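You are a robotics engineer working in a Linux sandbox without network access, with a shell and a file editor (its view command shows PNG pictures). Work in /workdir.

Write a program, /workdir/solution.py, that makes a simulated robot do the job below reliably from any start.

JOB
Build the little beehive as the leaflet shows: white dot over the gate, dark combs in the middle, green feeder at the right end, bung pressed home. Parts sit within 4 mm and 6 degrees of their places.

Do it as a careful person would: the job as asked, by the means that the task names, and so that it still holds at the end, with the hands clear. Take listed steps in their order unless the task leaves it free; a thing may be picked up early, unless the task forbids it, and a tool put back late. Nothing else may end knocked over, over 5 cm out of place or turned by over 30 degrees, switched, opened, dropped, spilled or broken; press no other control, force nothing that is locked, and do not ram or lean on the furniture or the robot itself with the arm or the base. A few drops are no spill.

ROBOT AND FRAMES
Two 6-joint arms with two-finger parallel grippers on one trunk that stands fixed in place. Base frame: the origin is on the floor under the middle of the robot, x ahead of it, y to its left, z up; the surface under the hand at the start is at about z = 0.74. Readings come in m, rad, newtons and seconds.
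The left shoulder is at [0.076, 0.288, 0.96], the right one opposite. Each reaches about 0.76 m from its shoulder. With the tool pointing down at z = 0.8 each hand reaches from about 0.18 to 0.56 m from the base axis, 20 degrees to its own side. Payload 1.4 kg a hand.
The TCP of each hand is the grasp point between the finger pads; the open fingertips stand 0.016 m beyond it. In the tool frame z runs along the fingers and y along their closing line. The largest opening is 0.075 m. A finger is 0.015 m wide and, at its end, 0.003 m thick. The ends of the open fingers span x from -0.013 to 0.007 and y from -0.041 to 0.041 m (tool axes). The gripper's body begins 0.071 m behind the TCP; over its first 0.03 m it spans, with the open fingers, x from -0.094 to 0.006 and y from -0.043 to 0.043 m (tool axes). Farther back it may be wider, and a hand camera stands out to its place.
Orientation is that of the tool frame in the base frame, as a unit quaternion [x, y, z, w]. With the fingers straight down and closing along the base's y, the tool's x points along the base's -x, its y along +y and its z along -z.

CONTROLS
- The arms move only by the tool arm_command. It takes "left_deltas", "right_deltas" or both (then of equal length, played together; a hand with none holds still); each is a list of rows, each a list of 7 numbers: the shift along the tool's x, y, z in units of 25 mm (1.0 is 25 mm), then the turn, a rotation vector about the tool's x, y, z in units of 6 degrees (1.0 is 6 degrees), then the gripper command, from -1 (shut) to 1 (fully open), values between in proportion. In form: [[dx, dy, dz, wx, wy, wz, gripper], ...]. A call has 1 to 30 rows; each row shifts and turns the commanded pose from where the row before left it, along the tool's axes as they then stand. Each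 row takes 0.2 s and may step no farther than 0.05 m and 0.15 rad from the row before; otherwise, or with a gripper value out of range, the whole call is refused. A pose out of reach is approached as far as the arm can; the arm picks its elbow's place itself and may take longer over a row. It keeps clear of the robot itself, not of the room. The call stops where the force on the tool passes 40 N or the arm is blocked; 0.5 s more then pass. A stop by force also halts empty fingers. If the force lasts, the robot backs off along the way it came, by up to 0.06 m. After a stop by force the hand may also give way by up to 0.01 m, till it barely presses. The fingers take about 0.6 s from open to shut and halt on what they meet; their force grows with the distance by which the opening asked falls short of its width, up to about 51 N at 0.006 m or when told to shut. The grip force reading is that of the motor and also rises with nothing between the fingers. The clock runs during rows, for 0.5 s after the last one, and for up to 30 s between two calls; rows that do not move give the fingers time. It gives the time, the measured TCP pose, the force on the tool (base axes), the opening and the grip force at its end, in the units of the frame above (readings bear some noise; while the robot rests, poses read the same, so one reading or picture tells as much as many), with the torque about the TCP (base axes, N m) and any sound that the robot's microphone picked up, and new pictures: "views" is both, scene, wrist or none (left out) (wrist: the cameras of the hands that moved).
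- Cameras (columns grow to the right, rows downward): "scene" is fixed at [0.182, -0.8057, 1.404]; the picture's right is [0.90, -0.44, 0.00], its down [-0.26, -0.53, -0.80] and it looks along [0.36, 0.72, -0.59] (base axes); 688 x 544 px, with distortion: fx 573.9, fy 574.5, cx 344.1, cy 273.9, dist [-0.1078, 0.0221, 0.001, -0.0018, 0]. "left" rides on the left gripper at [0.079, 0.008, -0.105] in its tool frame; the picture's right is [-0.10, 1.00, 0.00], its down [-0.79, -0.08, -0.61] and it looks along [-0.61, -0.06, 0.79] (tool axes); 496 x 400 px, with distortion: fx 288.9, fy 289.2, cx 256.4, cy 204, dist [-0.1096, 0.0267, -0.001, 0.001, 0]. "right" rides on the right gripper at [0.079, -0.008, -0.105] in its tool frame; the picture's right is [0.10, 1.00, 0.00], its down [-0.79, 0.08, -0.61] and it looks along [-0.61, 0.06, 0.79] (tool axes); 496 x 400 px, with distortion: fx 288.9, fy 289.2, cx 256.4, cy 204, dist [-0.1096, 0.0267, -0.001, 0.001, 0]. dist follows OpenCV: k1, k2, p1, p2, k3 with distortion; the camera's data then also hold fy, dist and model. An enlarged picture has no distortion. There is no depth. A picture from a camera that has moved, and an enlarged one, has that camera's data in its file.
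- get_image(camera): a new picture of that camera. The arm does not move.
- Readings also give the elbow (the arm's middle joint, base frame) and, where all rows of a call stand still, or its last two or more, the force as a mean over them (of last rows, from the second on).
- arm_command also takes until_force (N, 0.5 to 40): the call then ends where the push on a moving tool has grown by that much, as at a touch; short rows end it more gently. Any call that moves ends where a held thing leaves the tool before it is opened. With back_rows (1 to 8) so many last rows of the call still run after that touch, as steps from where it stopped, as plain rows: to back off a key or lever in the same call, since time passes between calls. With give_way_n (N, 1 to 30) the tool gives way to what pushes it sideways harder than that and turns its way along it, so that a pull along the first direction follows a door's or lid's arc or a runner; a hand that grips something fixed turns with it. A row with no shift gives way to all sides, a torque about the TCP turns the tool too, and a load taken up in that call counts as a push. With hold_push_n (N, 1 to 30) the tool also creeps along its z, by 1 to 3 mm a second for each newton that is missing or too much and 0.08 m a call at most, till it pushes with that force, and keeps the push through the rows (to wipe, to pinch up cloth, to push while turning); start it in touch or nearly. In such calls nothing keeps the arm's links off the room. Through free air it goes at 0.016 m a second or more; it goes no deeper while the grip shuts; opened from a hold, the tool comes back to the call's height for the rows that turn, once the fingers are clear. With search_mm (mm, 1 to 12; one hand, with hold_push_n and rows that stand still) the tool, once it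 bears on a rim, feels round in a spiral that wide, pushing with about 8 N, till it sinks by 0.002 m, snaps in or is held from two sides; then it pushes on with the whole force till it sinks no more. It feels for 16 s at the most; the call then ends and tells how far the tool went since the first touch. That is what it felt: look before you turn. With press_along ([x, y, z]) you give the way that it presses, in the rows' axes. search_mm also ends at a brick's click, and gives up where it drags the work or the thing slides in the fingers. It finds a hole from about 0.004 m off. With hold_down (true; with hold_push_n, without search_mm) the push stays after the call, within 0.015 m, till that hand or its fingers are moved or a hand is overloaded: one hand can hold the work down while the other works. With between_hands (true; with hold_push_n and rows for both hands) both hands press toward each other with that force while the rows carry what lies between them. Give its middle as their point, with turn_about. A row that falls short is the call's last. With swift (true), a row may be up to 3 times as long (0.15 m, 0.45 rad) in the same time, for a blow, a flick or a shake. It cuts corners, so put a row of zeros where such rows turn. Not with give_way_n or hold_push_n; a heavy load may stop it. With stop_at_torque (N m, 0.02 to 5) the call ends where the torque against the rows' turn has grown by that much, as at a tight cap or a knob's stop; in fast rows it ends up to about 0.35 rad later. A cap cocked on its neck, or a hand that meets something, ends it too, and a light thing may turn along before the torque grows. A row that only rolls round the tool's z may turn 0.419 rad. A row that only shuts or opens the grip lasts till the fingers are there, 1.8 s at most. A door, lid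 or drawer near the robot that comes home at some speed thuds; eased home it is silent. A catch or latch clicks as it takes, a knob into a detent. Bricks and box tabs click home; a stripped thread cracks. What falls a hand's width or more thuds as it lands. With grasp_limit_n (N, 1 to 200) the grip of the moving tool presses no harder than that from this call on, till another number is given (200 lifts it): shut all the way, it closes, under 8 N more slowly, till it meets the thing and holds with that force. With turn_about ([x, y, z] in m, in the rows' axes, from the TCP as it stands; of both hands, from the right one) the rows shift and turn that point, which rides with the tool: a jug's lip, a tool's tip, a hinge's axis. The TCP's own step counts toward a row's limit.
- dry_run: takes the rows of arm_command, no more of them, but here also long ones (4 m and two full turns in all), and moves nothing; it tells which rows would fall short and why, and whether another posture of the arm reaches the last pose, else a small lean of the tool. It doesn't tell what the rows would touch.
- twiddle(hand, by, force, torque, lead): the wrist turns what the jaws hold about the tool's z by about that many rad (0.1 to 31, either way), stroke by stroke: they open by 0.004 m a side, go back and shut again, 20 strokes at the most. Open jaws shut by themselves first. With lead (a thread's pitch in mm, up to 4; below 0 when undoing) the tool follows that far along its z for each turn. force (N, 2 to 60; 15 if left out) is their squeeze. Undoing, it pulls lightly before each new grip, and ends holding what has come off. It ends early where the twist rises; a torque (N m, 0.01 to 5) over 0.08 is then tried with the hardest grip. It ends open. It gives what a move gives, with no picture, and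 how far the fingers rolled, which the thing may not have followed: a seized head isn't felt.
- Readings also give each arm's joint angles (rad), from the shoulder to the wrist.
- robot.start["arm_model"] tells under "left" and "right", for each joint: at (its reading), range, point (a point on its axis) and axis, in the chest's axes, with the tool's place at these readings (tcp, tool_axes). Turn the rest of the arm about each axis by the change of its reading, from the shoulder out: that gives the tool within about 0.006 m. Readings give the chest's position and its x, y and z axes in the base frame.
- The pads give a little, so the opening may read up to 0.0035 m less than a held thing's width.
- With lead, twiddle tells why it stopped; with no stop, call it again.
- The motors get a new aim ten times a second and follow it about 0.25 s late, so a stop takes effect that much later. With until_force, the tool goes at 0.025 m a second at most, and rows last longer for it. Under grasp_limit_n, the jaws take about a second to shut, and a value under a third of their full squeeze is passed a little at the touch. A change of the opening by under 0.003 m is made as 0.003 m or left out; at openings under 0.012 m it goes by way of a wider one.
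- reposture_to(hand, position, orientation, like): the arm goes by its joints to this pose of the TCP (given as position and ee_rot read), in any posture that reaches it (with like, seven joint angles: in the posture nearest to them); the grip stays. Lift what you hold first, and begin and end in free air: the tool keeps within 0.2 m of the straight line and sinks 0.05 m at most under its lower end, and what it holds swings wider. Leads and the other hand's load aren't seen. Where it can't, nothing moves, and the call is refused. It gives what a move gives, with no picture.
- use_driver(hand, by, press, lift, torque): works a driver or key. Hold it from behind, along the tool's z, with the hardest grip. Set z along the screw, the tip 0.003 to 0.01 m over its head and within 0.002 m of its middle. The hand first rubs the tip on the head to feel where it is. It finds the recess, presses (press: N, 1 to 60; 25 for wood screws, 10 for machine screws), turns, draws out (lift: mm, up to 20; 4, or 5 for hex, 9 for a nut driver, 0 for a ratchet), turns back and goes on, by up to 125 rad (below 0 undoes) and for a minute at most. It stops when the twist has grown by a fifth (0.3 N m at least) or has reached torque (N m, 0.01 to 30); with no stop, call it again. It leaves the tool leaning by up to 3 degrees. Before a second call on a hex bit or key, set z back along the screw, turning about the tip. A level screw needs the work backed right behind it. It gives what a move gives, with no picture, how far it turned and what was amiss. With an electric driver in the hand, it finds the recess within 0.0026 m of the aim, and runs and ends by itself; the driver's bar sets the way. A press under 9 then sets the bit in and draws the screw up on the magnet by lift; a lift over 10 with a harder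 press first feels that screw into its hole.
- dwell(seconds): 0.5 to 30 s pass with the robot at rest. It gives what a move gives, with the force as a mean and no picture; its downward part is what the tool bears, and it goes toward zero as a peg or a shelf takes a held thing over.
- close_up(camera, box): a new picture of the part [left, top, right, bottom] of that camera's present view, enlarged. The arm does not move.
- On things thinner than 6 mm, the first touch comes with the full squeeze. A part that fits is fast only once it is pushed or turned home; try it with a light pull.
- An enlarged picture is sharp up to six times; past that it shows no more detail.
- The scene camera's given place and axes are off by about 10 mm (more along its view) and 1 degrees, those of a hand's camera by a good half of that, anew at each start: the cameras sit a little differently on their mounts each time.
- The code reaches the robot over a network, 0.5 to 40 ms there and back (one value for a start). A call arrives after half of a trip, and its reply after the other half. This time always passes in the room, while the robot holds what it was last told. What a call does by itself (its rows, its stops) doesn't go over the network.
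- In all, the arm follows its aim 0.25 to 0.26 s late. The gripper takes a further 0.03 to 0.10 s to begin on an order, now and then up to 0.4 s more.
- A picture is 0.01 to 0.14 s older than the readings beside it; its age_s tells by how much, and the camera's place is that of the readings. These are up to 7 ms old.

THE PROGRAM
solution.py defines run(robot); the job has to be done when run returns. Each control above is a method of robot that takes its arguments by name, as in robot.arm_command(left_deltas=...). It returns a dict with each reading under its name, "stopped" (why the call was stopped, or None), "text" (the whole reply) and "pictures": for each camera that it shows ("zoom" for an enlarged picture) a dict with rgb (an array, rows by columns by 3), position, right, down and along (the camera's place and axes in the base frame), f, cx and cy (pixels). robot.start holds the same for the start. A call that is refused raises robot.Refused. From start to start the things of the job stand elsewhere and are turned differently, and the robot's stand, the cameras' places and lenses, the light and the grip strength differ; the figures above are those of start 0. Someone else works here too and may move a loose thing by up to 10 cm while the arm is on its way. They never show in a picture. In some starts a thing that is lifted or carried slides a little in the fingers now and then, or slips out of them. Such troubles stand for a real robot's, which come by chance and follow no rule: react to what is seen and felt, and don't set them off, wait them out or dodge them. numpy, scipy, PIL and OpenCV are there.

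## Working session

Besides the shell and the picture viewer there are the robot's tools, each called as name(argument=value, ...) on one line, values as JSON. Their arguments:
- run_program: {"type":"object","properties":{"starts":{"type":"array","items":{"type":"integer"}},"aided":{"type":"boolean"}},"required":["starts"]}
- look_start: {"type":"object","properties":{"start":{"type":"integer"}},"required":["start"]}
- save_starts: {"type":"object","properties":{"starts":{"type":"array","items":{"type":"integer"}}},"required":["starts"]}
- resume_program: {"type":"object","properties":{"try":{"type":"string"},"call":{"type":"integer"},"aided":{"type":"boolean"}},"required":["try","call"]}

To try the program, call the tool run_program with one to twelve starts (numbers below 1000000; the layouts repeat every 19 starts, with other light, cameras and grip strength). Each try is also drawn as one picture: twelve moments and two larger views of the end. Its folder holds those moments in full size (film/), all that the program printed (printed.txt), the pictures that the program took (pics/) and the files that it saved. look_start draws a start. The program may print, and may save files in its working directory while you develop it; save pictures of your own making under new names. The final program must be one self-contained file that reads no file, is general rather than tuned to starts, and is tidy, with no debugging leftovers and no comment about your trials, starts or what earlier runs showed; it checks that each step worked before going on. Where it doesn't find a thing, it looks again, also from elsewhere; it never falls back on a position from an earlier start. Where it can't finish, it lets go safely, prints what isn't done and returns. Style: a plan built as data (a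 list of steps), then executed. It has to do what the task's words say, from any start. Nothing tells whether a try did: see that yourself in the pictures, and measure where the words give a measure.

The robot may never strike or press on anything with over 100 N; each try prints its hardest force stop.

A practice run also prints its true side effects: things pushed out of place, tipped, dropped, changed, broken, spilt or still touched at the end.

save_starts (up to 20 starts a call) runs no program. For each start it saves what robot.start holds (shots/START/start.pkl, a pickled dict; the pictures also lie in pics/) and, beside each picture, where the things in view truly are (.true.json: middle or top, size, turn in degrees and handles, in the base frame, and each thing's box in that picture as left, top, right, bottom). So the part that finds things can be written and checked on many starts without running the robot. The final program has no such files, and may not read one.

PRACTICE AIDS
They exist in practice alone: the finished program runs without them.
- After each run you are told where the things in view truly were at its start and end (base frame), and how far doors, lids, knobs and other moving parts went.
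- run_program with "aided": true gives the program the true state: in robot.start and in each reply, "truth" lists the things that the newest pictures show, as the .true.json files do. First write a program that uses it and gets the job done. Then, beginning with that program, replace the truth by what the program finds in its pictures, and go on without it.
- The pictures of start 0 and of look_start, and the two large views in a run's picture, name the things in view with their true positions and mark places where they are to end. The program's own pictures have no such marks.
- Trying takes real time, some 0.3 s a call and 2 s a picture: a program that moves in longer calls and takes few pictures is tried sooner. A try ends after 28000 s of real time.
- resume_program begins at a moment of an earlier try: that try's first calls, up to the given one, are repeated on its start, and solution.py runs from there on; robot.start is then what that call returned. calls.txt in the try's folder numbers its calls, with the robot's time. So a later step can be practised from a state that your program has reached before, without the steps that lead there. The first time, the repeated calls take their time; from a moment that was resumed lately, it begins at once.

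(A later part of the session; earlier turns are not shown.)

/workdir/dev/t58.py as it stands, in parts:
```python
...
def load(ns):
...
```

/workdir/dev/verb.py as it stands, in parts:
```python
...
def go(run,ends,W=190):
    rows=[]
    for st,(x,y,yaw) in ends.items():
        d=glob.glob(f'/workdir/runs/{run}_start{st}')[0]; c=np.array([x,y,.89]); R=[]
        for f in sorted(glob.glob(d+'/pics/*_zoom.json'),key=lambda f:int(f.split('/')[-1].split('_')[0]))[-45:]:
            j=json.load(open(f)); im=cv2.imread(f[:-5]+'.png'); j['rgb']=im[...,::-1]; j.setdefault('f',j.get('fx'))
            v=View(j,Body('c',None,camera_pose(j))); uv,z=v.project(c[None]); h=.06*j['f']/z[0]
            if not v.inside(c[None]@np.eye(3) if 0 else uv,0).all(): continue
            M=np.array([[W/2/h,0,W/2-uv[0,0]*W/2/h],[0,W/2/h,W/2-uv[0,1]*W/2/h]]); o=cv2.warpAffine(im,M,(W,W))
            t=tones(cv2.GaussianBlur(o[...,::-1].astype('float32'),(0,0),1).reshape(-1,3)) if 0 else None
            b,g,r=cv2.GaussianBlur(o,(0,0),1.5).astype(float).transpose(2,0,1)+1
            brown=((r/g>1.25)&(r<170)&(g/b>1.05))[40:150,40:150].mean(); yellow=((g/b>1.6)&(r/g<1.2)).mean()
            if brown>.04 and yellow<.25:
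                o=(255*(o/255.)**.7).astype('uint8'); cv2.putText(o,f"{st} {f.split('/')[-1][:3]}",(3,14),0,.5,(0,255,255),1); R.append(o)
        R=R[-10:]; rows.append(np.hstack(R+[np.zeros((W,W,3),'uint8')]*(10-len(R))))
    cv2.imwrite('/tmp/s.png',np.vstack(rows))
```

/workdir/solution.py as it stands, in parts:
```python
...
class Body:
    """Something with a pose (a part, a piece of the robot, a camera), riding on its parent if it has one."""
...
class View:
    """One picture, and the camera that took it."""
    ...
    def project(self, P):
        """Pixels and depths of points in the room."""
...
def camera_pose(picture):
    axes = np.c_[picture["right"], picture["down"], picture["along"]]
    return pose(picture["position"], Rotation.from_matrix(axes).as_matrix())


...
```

View /tmp/a.png

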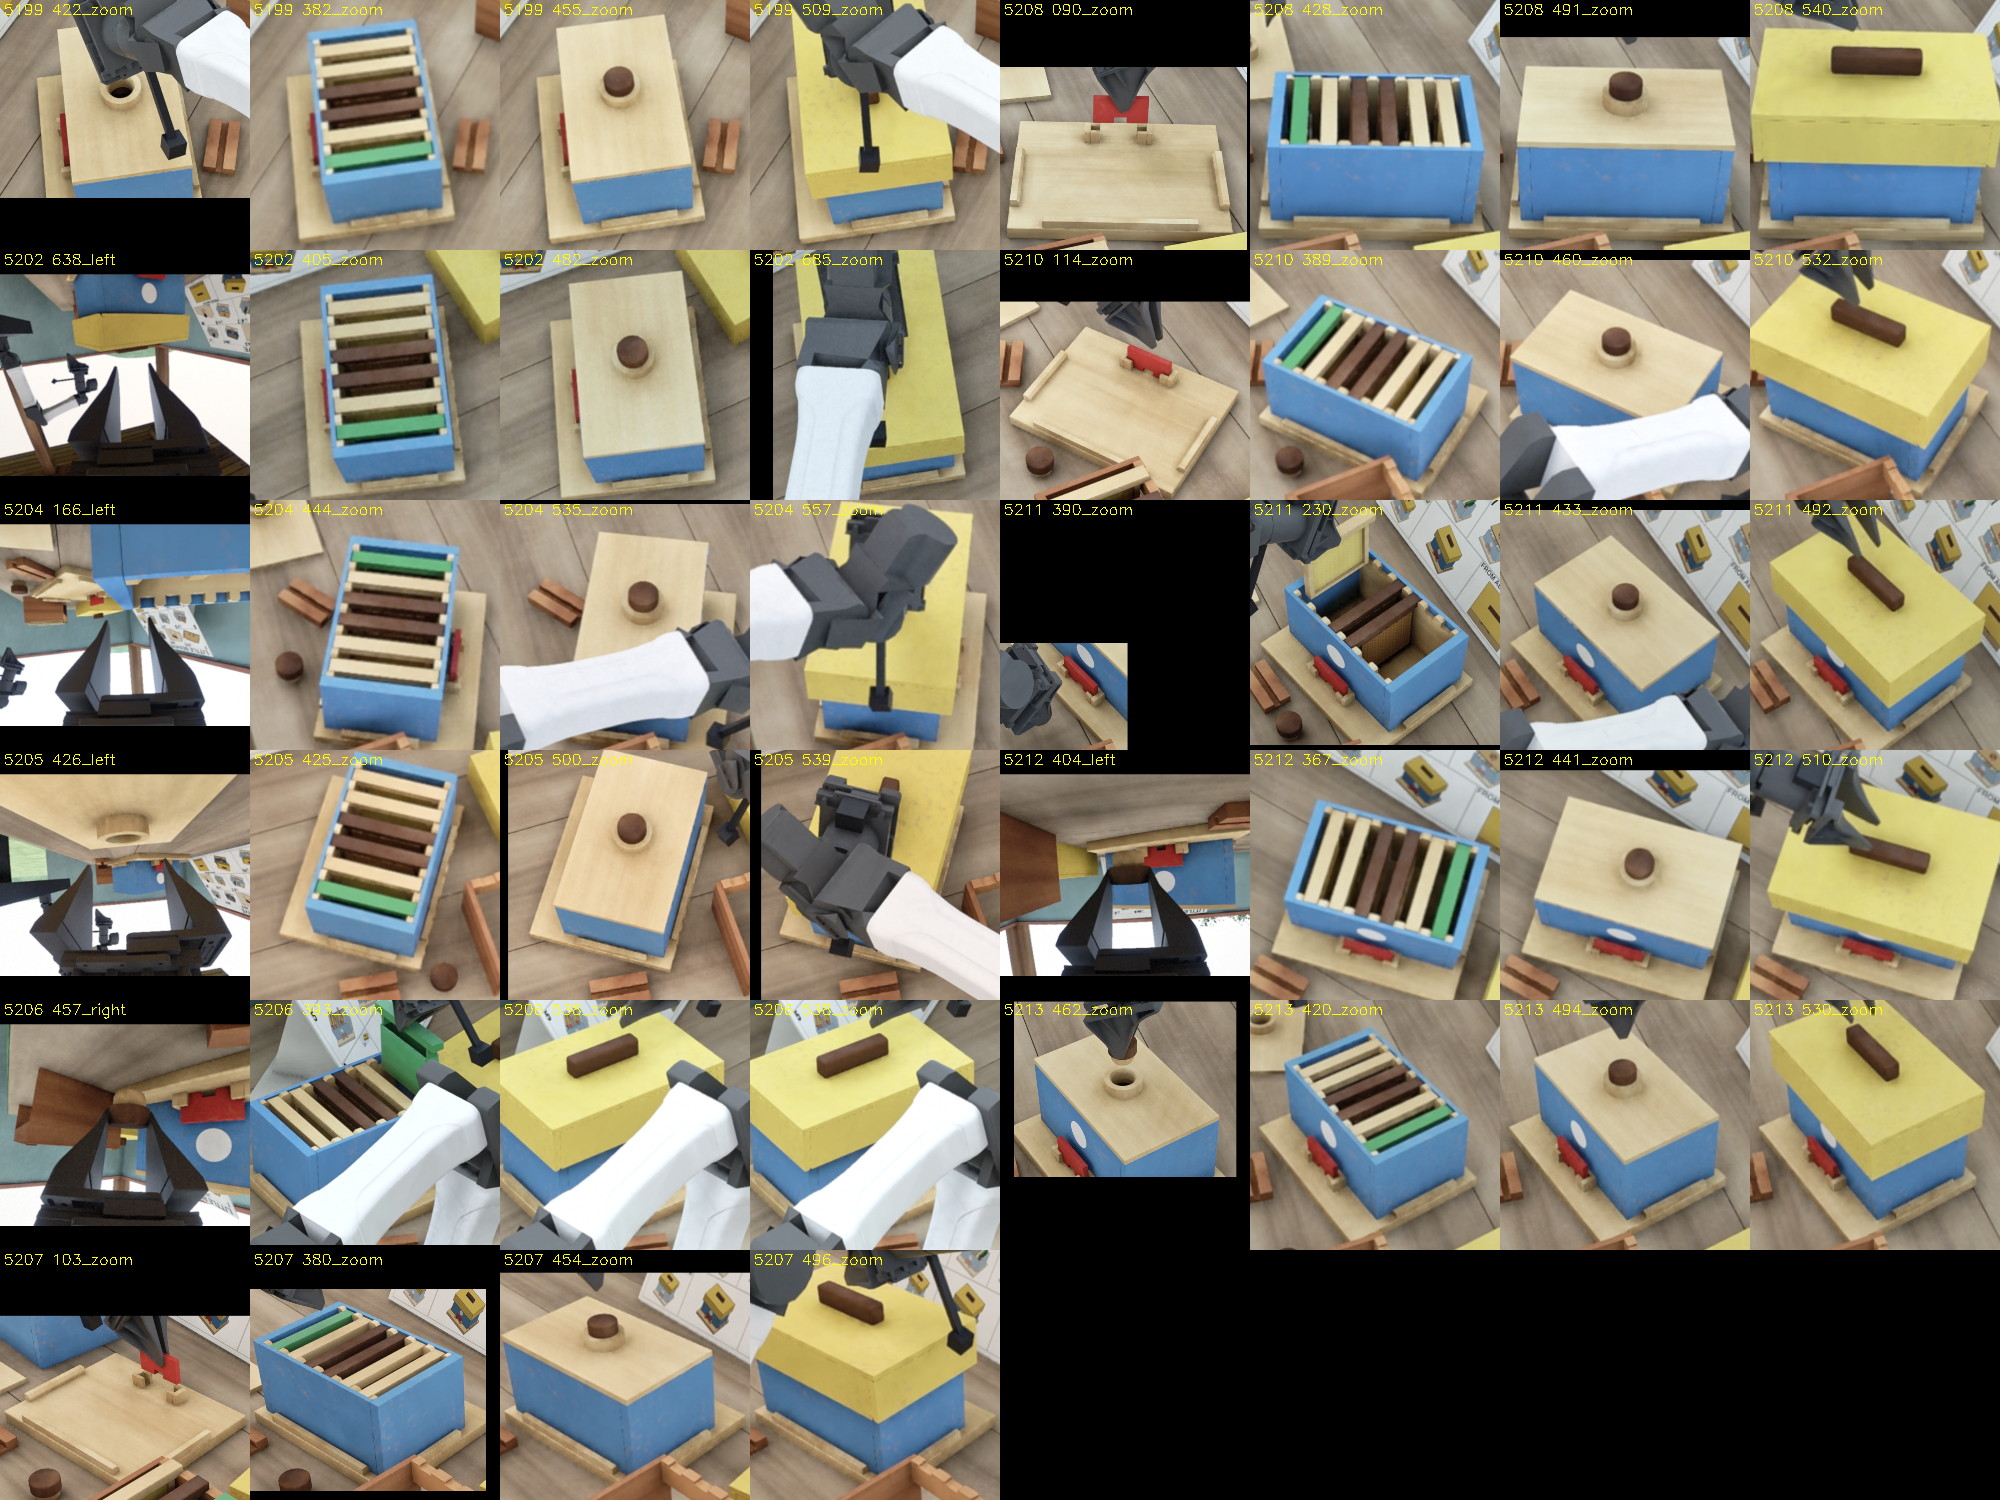

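View /workdir/runs/065_start5197/film.png

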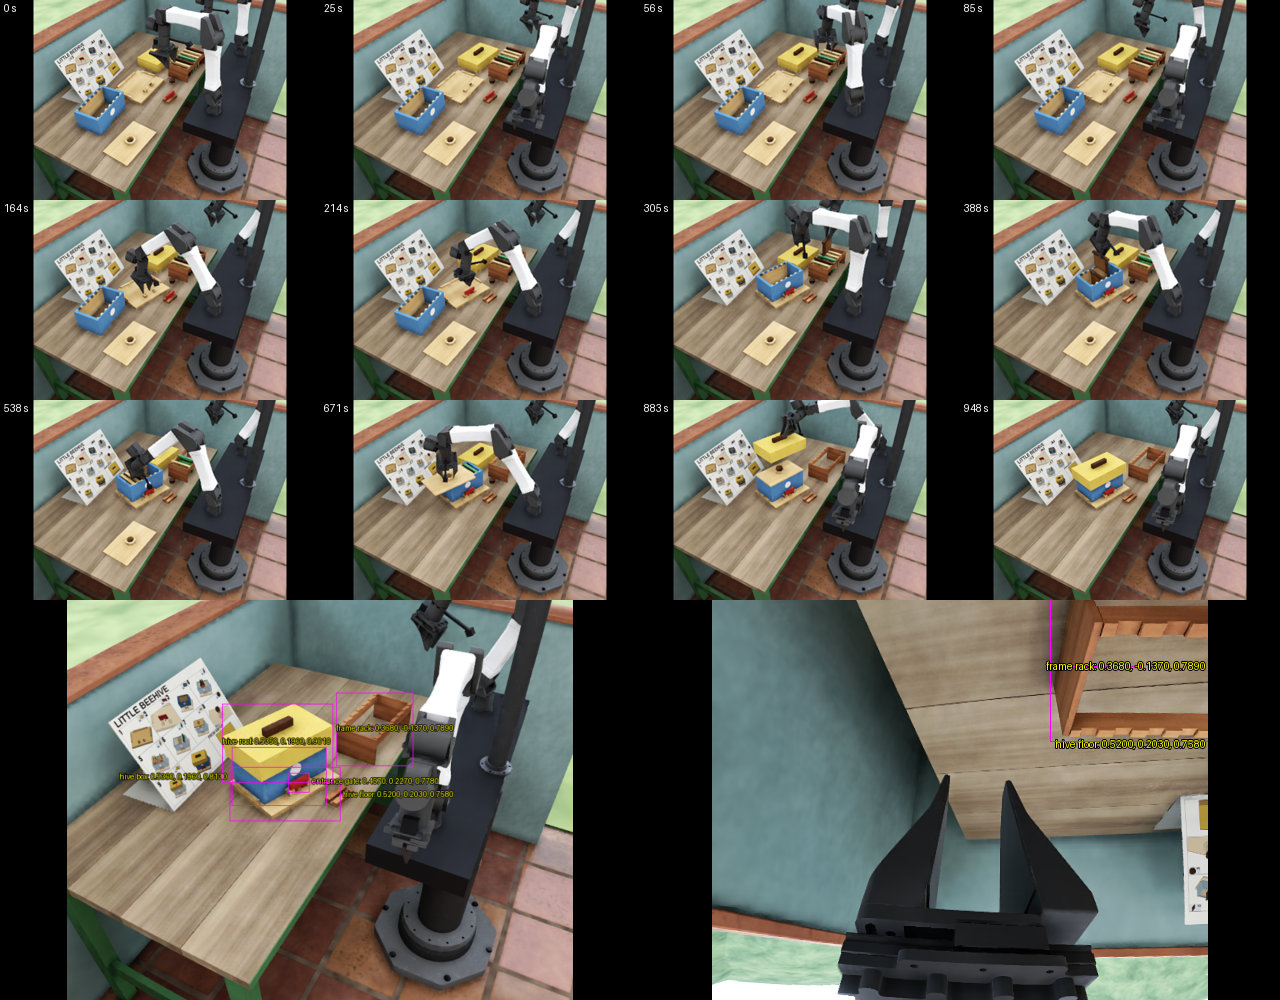

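```bash
cd /workdir/dev; export OMP_NUM_THREADS=1 OPENBLAS_NUM_THREADS=1; cat pics.py; python3 - <<'E'
import cv2,numpy as np,glob
def sheet(st,lo,hi,n=14,W=280):
    fs=sorted(glob.glob(f'/workdir/runs/065_start{st}/pics/*_zoom.png'),key=lambda f:int(f.split('/')[-1].split('_')[0]))
    fs=[f for f in fs if lo<=int(f.split('/')[-1].split('_')[0])<=hi]
    fs=[fs[i] for i in np.unique(np.linspace(0,len(fs)-1,n).astype(int))]
    T=[]
    for f in fs:
        im=cv2.imread(f); s=W/max(im.shape[:2]); im=cv2.resize(im,None,fx=s,fy=s,interpolation=cv2.INTER_AREA)
        o=np.zeros((W,W,3),'uint8'); o[:im.shape[0],:im.shape[1]]=im[:W,:W]; o=(255*(o/255.)**.7).astype('uint8')
        cv2.putText(o,f"{st} {f.split('/')[-1][:3]}",(3,14),0,.5,(0,255,255),1); T.append(o)
    T+= [np.zeros((W,W,3),'uint8')]*(n-len(T))
    return np.vstack([np.hstack(T[:7]),np.hstack(T[7:])])
cv2.imwrite('/tmp/b.png',np.vstack([sheet(5197,380,500),sheet(5206,390,500),sheet(5211,330,400)]))
cv2.imwrite('/tmp/c.png',np.vstack([sheet(5202,480,560),sheet(5202,561,630),sheet(5202,631,700)]))
E
python3 -c "import verb; verb.go('065',{5197:(.536,.196,-111),5199:(.594,.052,124.5),5202:(.555,.04,163.5),5204:(.569,-.028,64),5205:(.598,-.087,148),5206:(.586,-.031,-96),5207:(.497,.02,96),5208:(.553,.013,161),5210:(.572,.023,122),5211:(.597,.034,-76),5212:(.623,.047,-75.5),5213:(.558,.23,-74.5)})"
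```

```text
import sys,glob,cv2,numpy as np
d=glob.glob('/workdir/runs/'+sys.argv[1]+'*')[0]; idx=eval(sys.argv[2]); cols=int(sys.argv[3]); W=int(sys.argv[4]); kind=sys.argv[5] if len(sys.argv)>5 else '*'
T=[]
for i in idx:
    for f in glob.glob(f'{d}/pics/{i:03d}_{kind}.png'):
        im=cv2.imread(f); s=W/max(im.shape[:2]); im=cv2.resize(im,None,fx=s,fy=s,interpolation=cv2.INTER_AREA); o=np.zeros((int(W*.82),W,3),'uint8'); im=im[:o.shape[0]]; o[:im.shape[0],:im.shape[1]]=im
        o=(255*(o/255.)**.7).astype('uint8'); cv2.putText(o,f.split('/')[-1][:-4],(3,14),0,.5,(0,255,255),1); T.append(o)
while len(T)%cols: T.append(0*T[0])
cv2.imwrite('/tmp/s.png',np.vstack([np.hstack(T[k:k+cols]) for k in range(0,len(T),cols)]))
```

View /tmp/b.png

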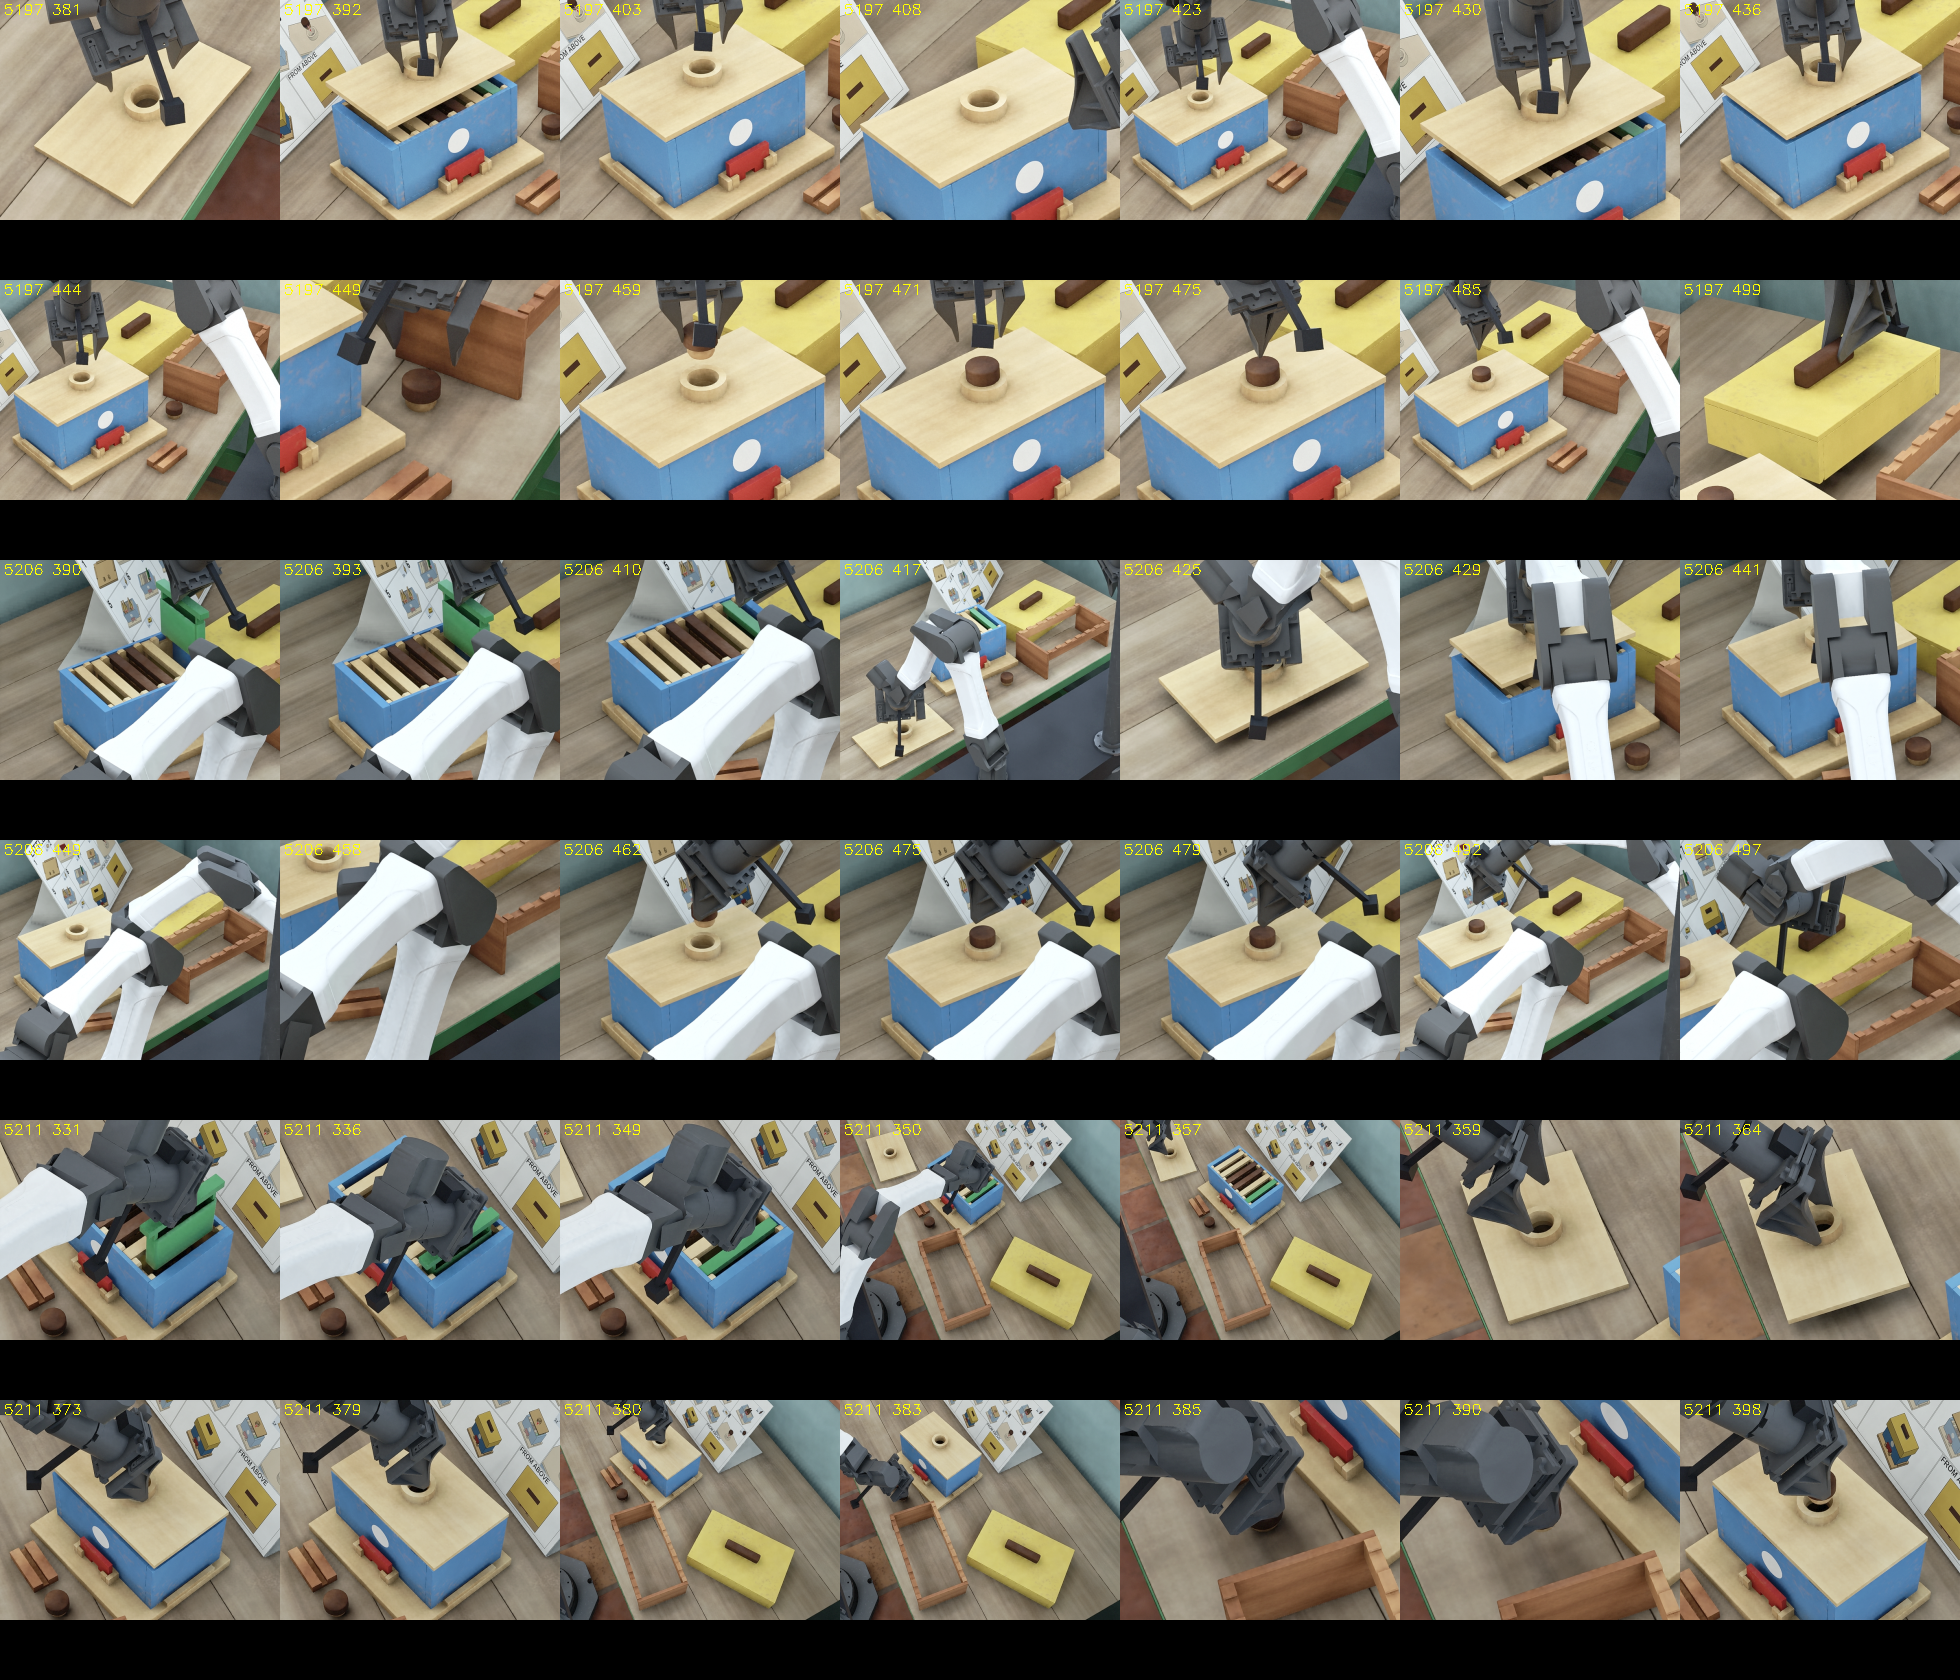

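View /tmp/c.png

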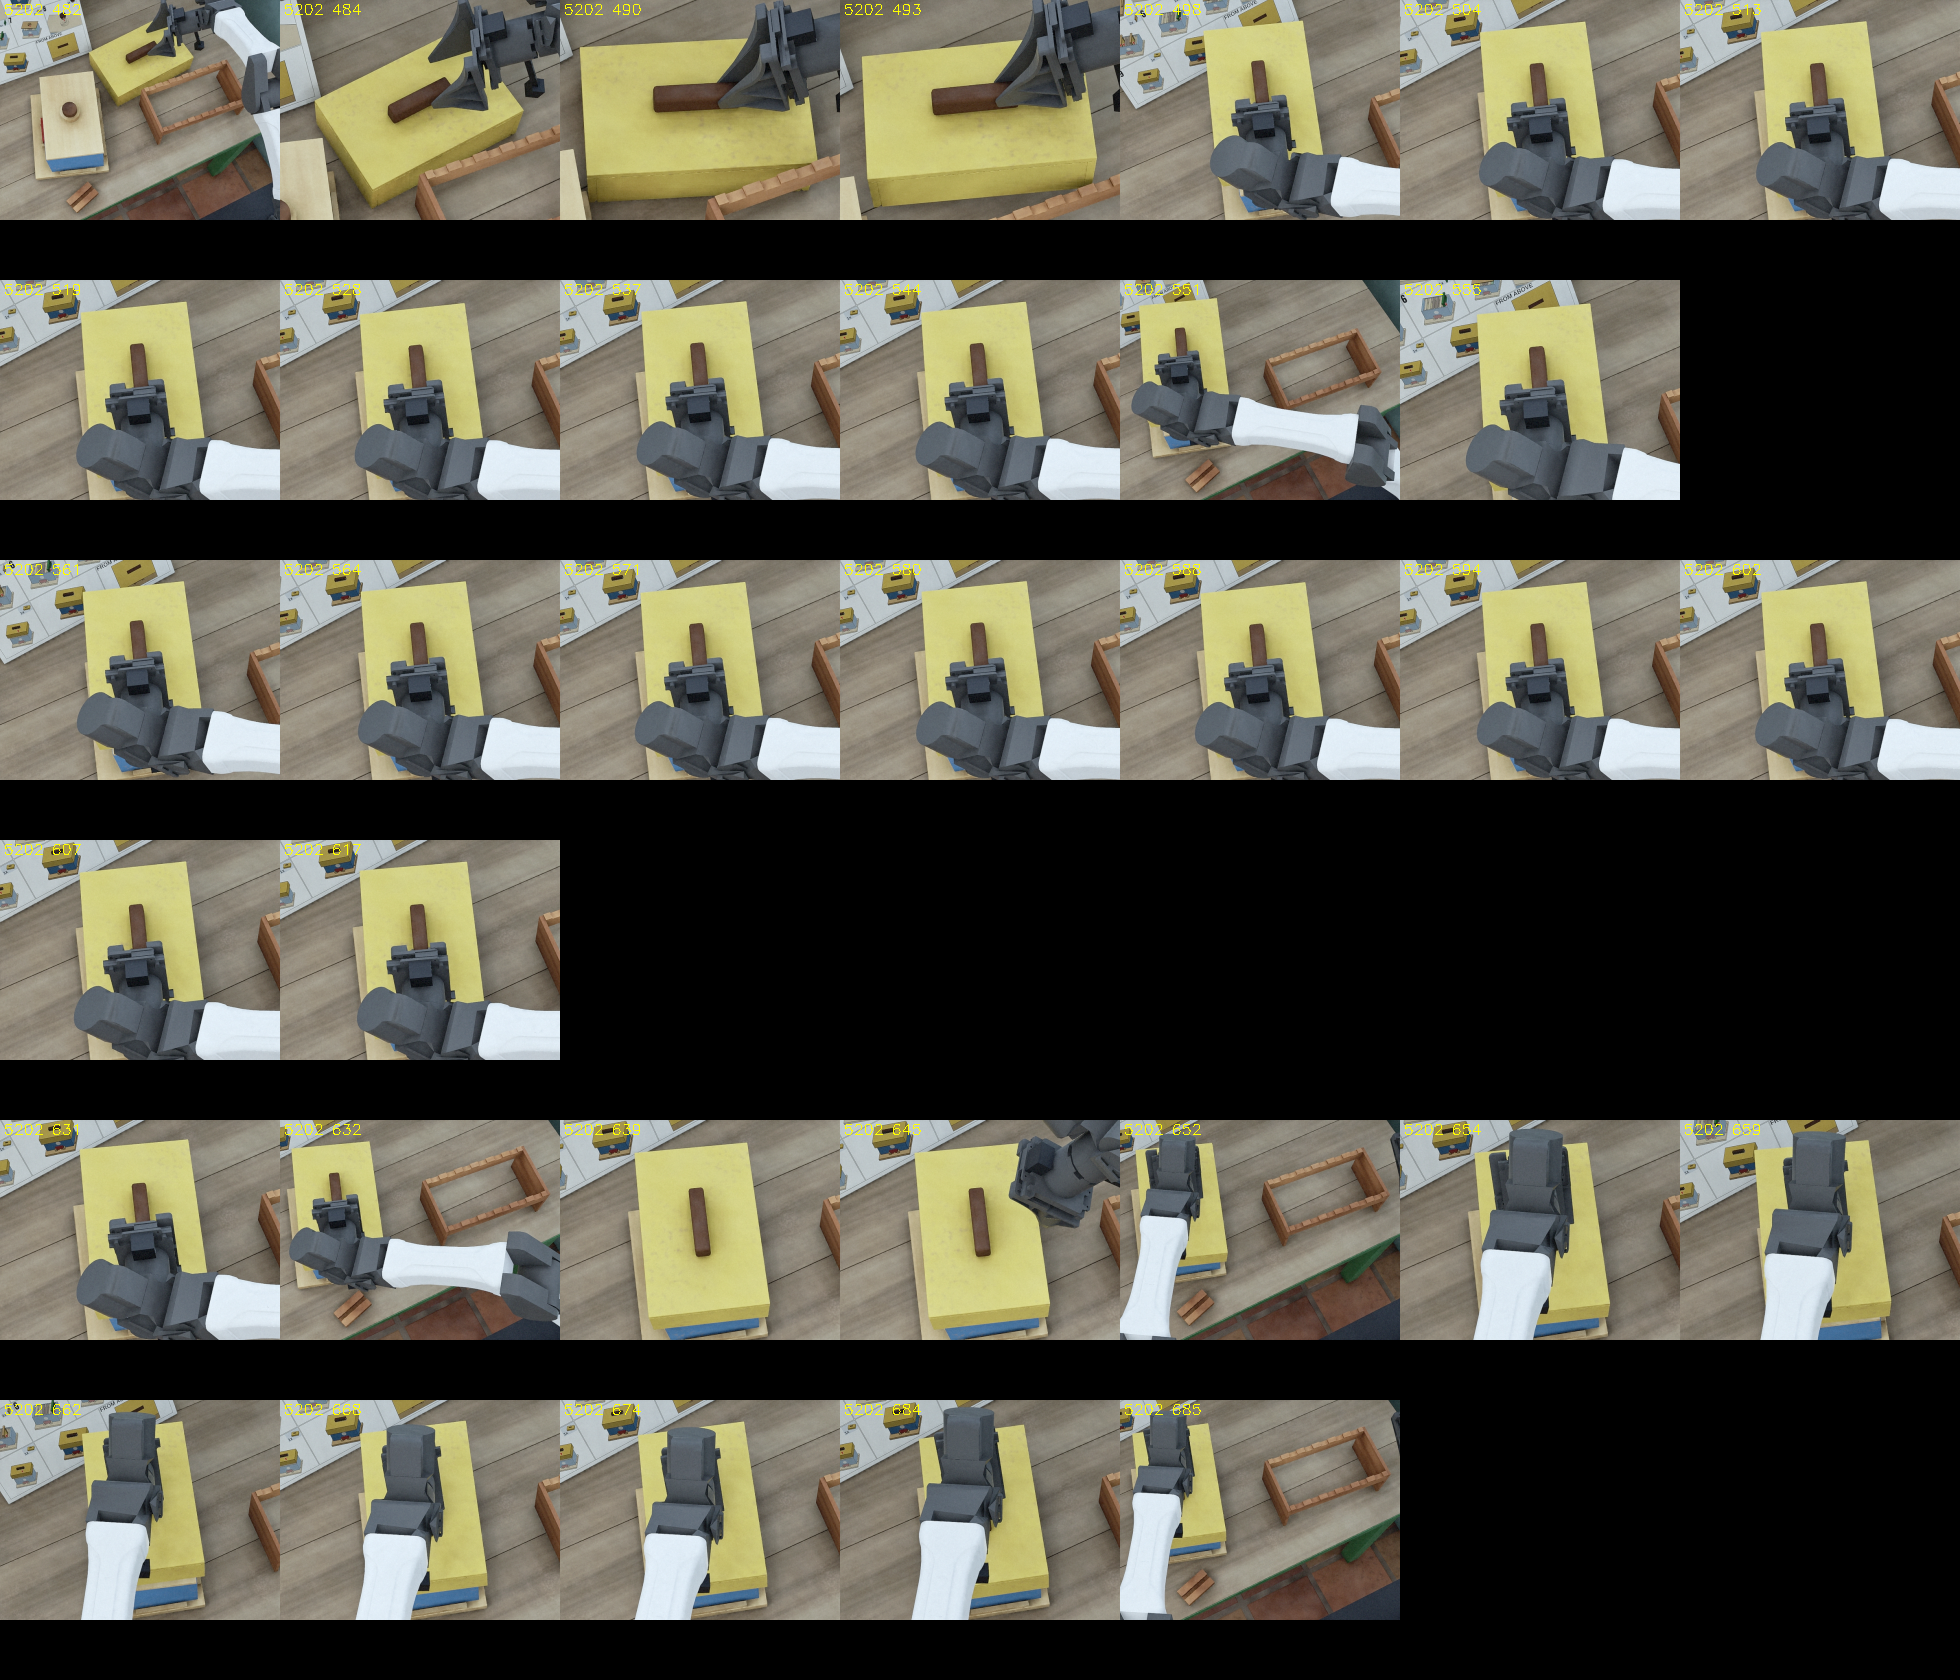

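View /tmp/s.png

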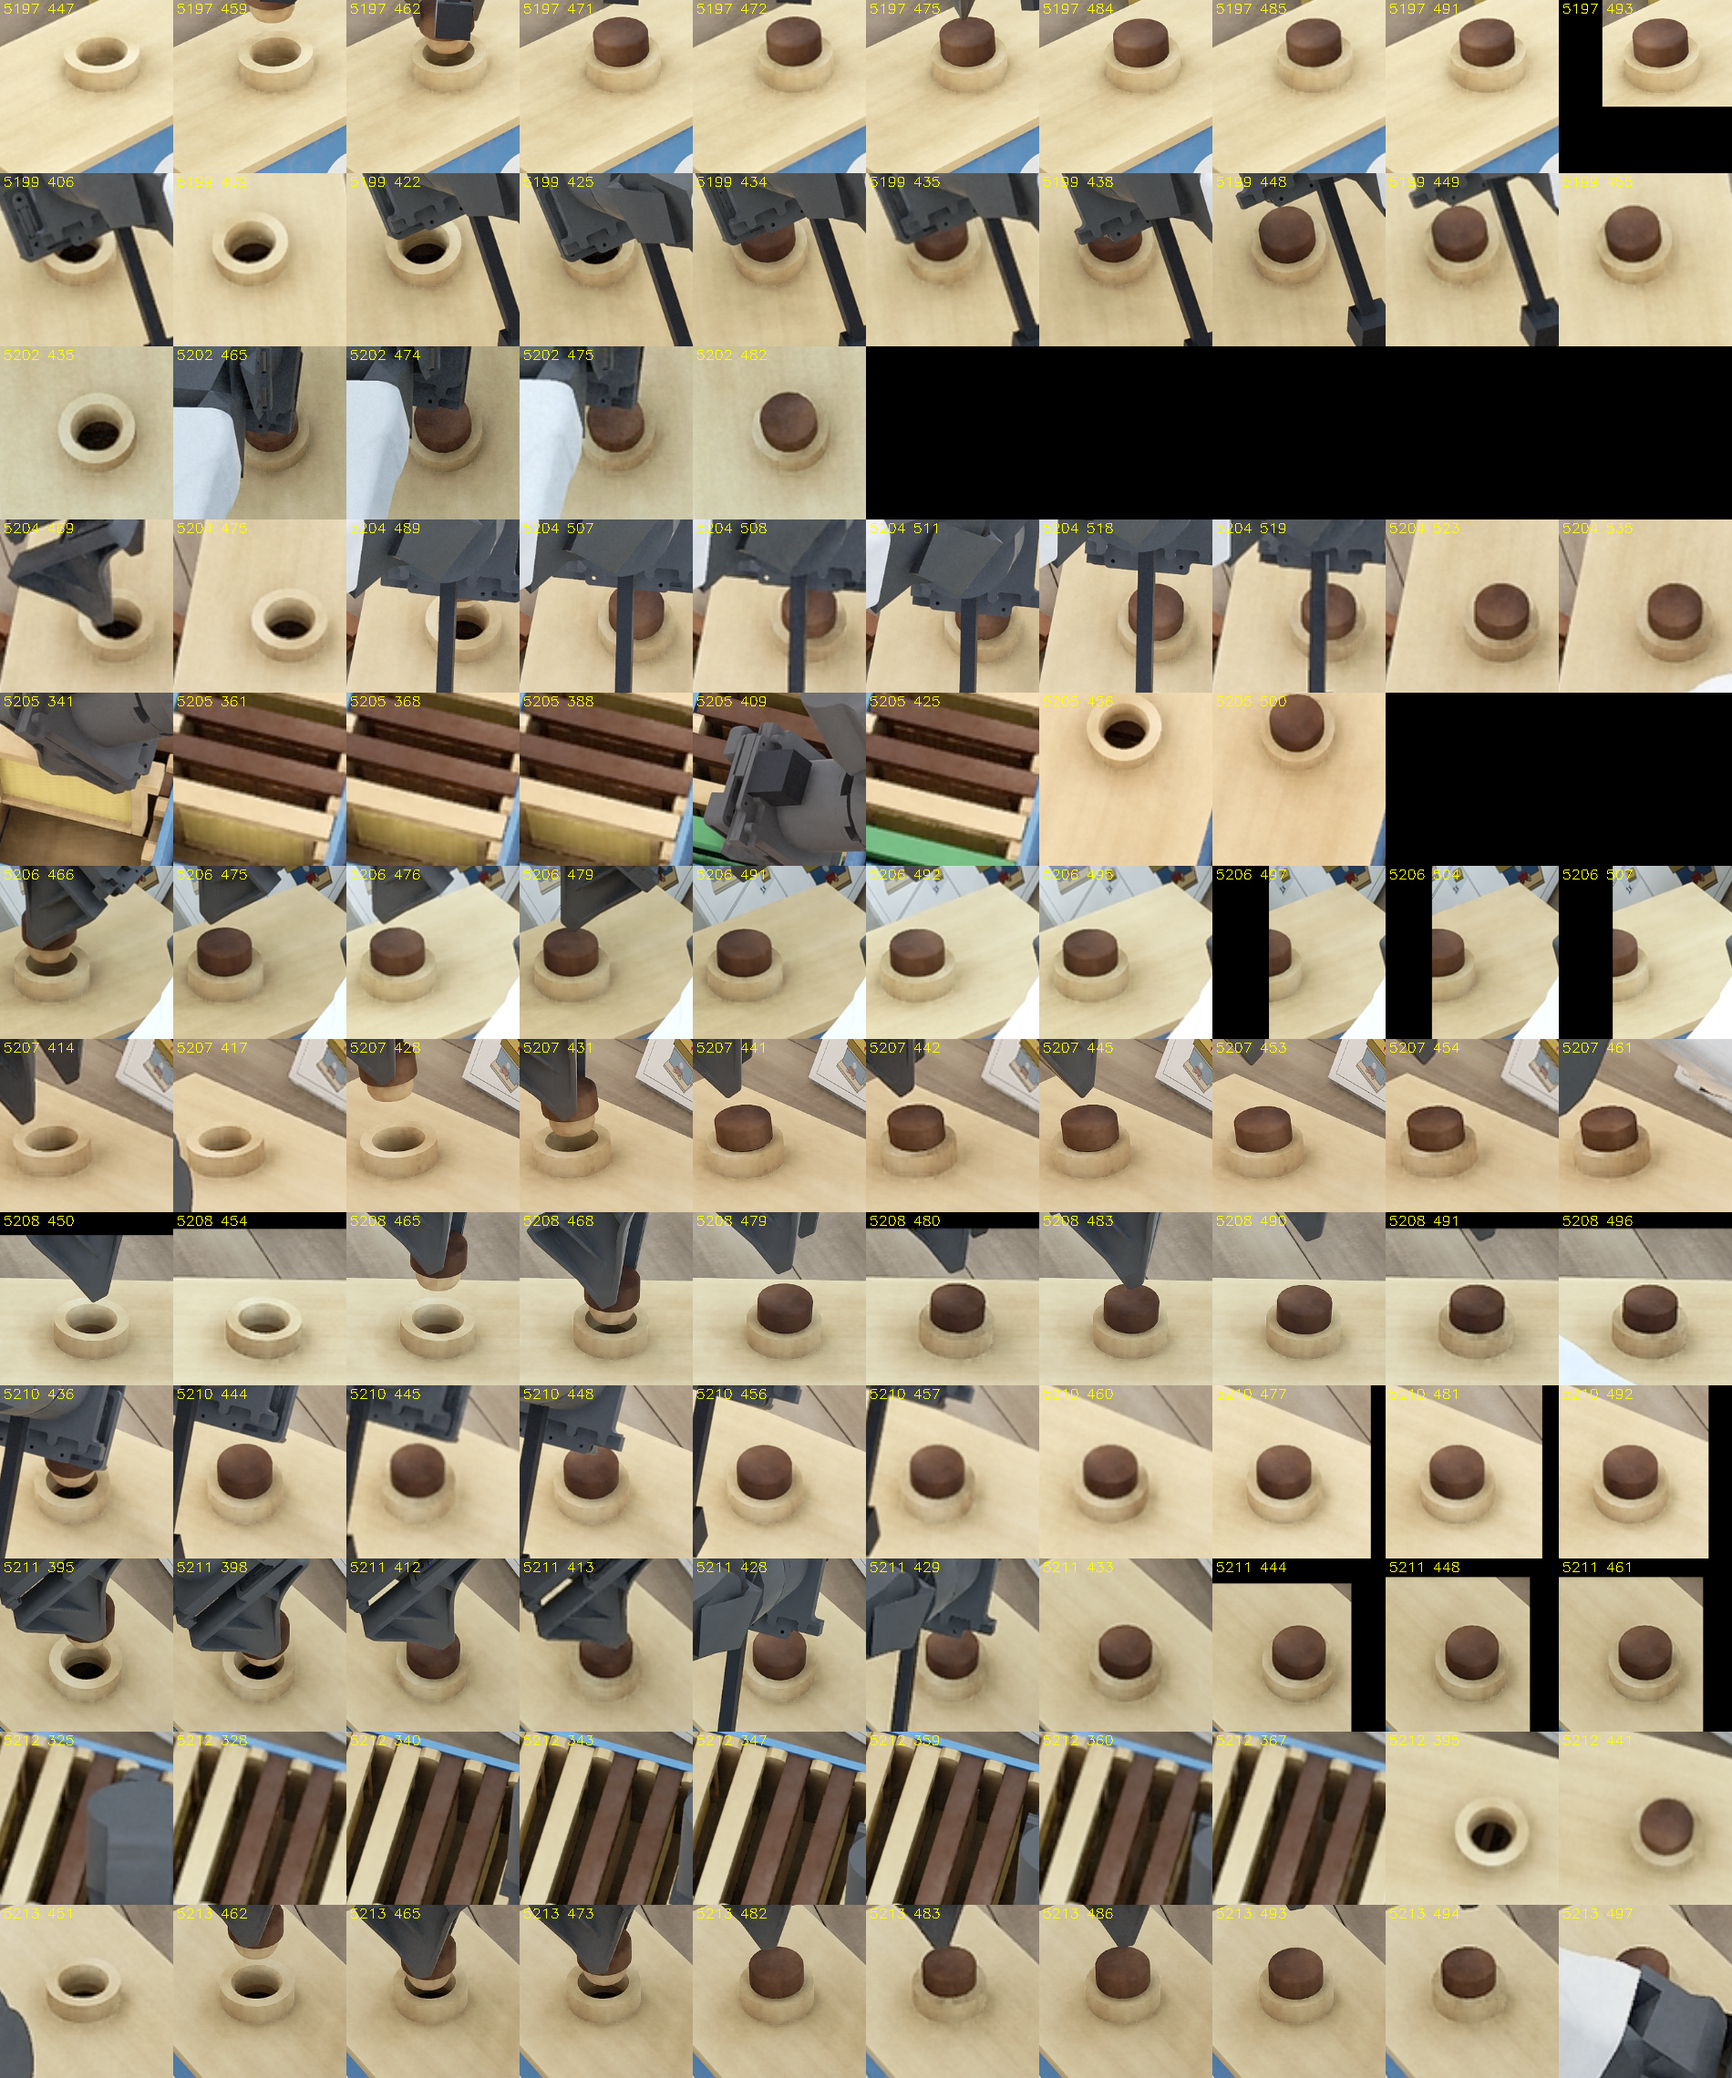

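```bash
cd /workdir/dev; export OMP_NUM_THREADS=1 OPENBLAS_NUM_THREADS=1; python3 - <<'E'
import sys,glob,json,cv2,numpy as np,math
from s8_job import *
def tile(st,i,c,h0,W=380,kind='zoom'):
    f=f'/workdir/runs/065_start{st}/pics/{i:03d}_{kind}.json'
    j=json.load(open(f)); im=cv2.imread(f[:-5]+'.png'); j['rgb']=im[...,::-1]; j.setdefault('f',j.get('fx'))
    v=View(j,Body('c',None,camera_pose(j))); uv,z=v.project(np.array([c])); h=h0*j['f']/z[0]
    M=np.array([[W/2/h,0,W/2-uv[0,0]*W/2/h],[0,W/2/h,W/2-uv[0,1]*W/2/h]]); o=cv2.warpAffine(im,M,(W,W),flags=cv2.INTER_CUBIC)
    o=(255*(o/255.)**.7).astype('uint8'); cv2.putText(o,f"{st} {i}",(3,14),0,.5,(0,255,255),1); return o
r1=np.hstack([tile(5207,i,(.497,.02,.89),.05) for i in (417,441,445,453,461)])
ids=sorted(int(f.split('/')[-1][:3]) for f in glob.glob('/workdir/runs/065_start5197/pics/*_zoom.json'))
ids=[i for i in ids if 345<=i<=392]; print(ids)
r2=np.hstack([tile(5197,i,(.536,.196,.85),.15) for i in ids[-11:][::2][:5]])
cv2.imwrite('/tmp/b.png',np.vstack([r1,r2]))
E
sed -n 385,420p /workdir/runs/065_start5207/calls.txt | cut -c1-200; grep -n "bung" /workdir/solution.py | head -60; ls /workdir/runs/065_start5207/pics | grep -v json | awk -F_ '$1>=430 && $1<=470' | tr '\n' ' '
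```

```text
[345, 351, 355, 358, 362, 375, 376, 379, 381, 387, 392]
385 749.0 s close_up
386 751.9 s arm_command
387 751.9 s get_image
388 752.0 s close_up
389 754.3 s arm_command
390 755.7 s arm_command
391 757.8 s arm_command
392 759.1 s arm_command
393 760.3 s arm_command
394 761.6 s arm_command
395 764.0 s arm_command
396 764.0 s get_image
397 764.0 s close_up
398 764.7 s close_up
399 768.5 s arm_command
400 768.6 s get_image
401 768.6 s close_up
402 770.9 s arm_command
403 772.7 s arm_command
404 774.4 s arm_command
405 778.5 s arm_command
406 779.6 s arm_command
407 782.0 s arm_command
408 782.0 s get_image
409 782.0 s close_up
410 782.6 s close_up
411 790.0 s arm_command
412 794.1 s arm_command
413 800.9 s arm_command
414 807.4 s arm_command
415 810.5 s arm_command
416 810.5 s close_up
417 810.8 s get_image
418 810.8 s close_up
419 813.4 s arm_command
420 815.3 s arm_command
1:"""Builds the beehive: floor, gate, box, combs, foundations, feeder, crown board, bung and roof.
313:def bung_shape():
1355:        "bung": Kind(bung_shape(), len(ROUND), 0.2, 0.04, [((0, 0, 22), ROUND, 38, 58, 0, LIFT)], TIP),
1779:        for name in ("box", "roof", "leaflet", "rack", "floor", "crown board", "gate block", "bung"):
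2188:            Step("bung", "crown board", (0, 0, 10.5), [Mouth(14, (0.8, 0.8))], snaps=True),
430_left.png 431_zoom.png 440_left.png 441_zoom.png 442_zoom.png 444_left.png 445_zoom.png 452_left.png 453_zoom.png 454_zoom.png 461_zoom.png 462_right.png 463_zoom.png 468_right.png 469_zoom.png 
```

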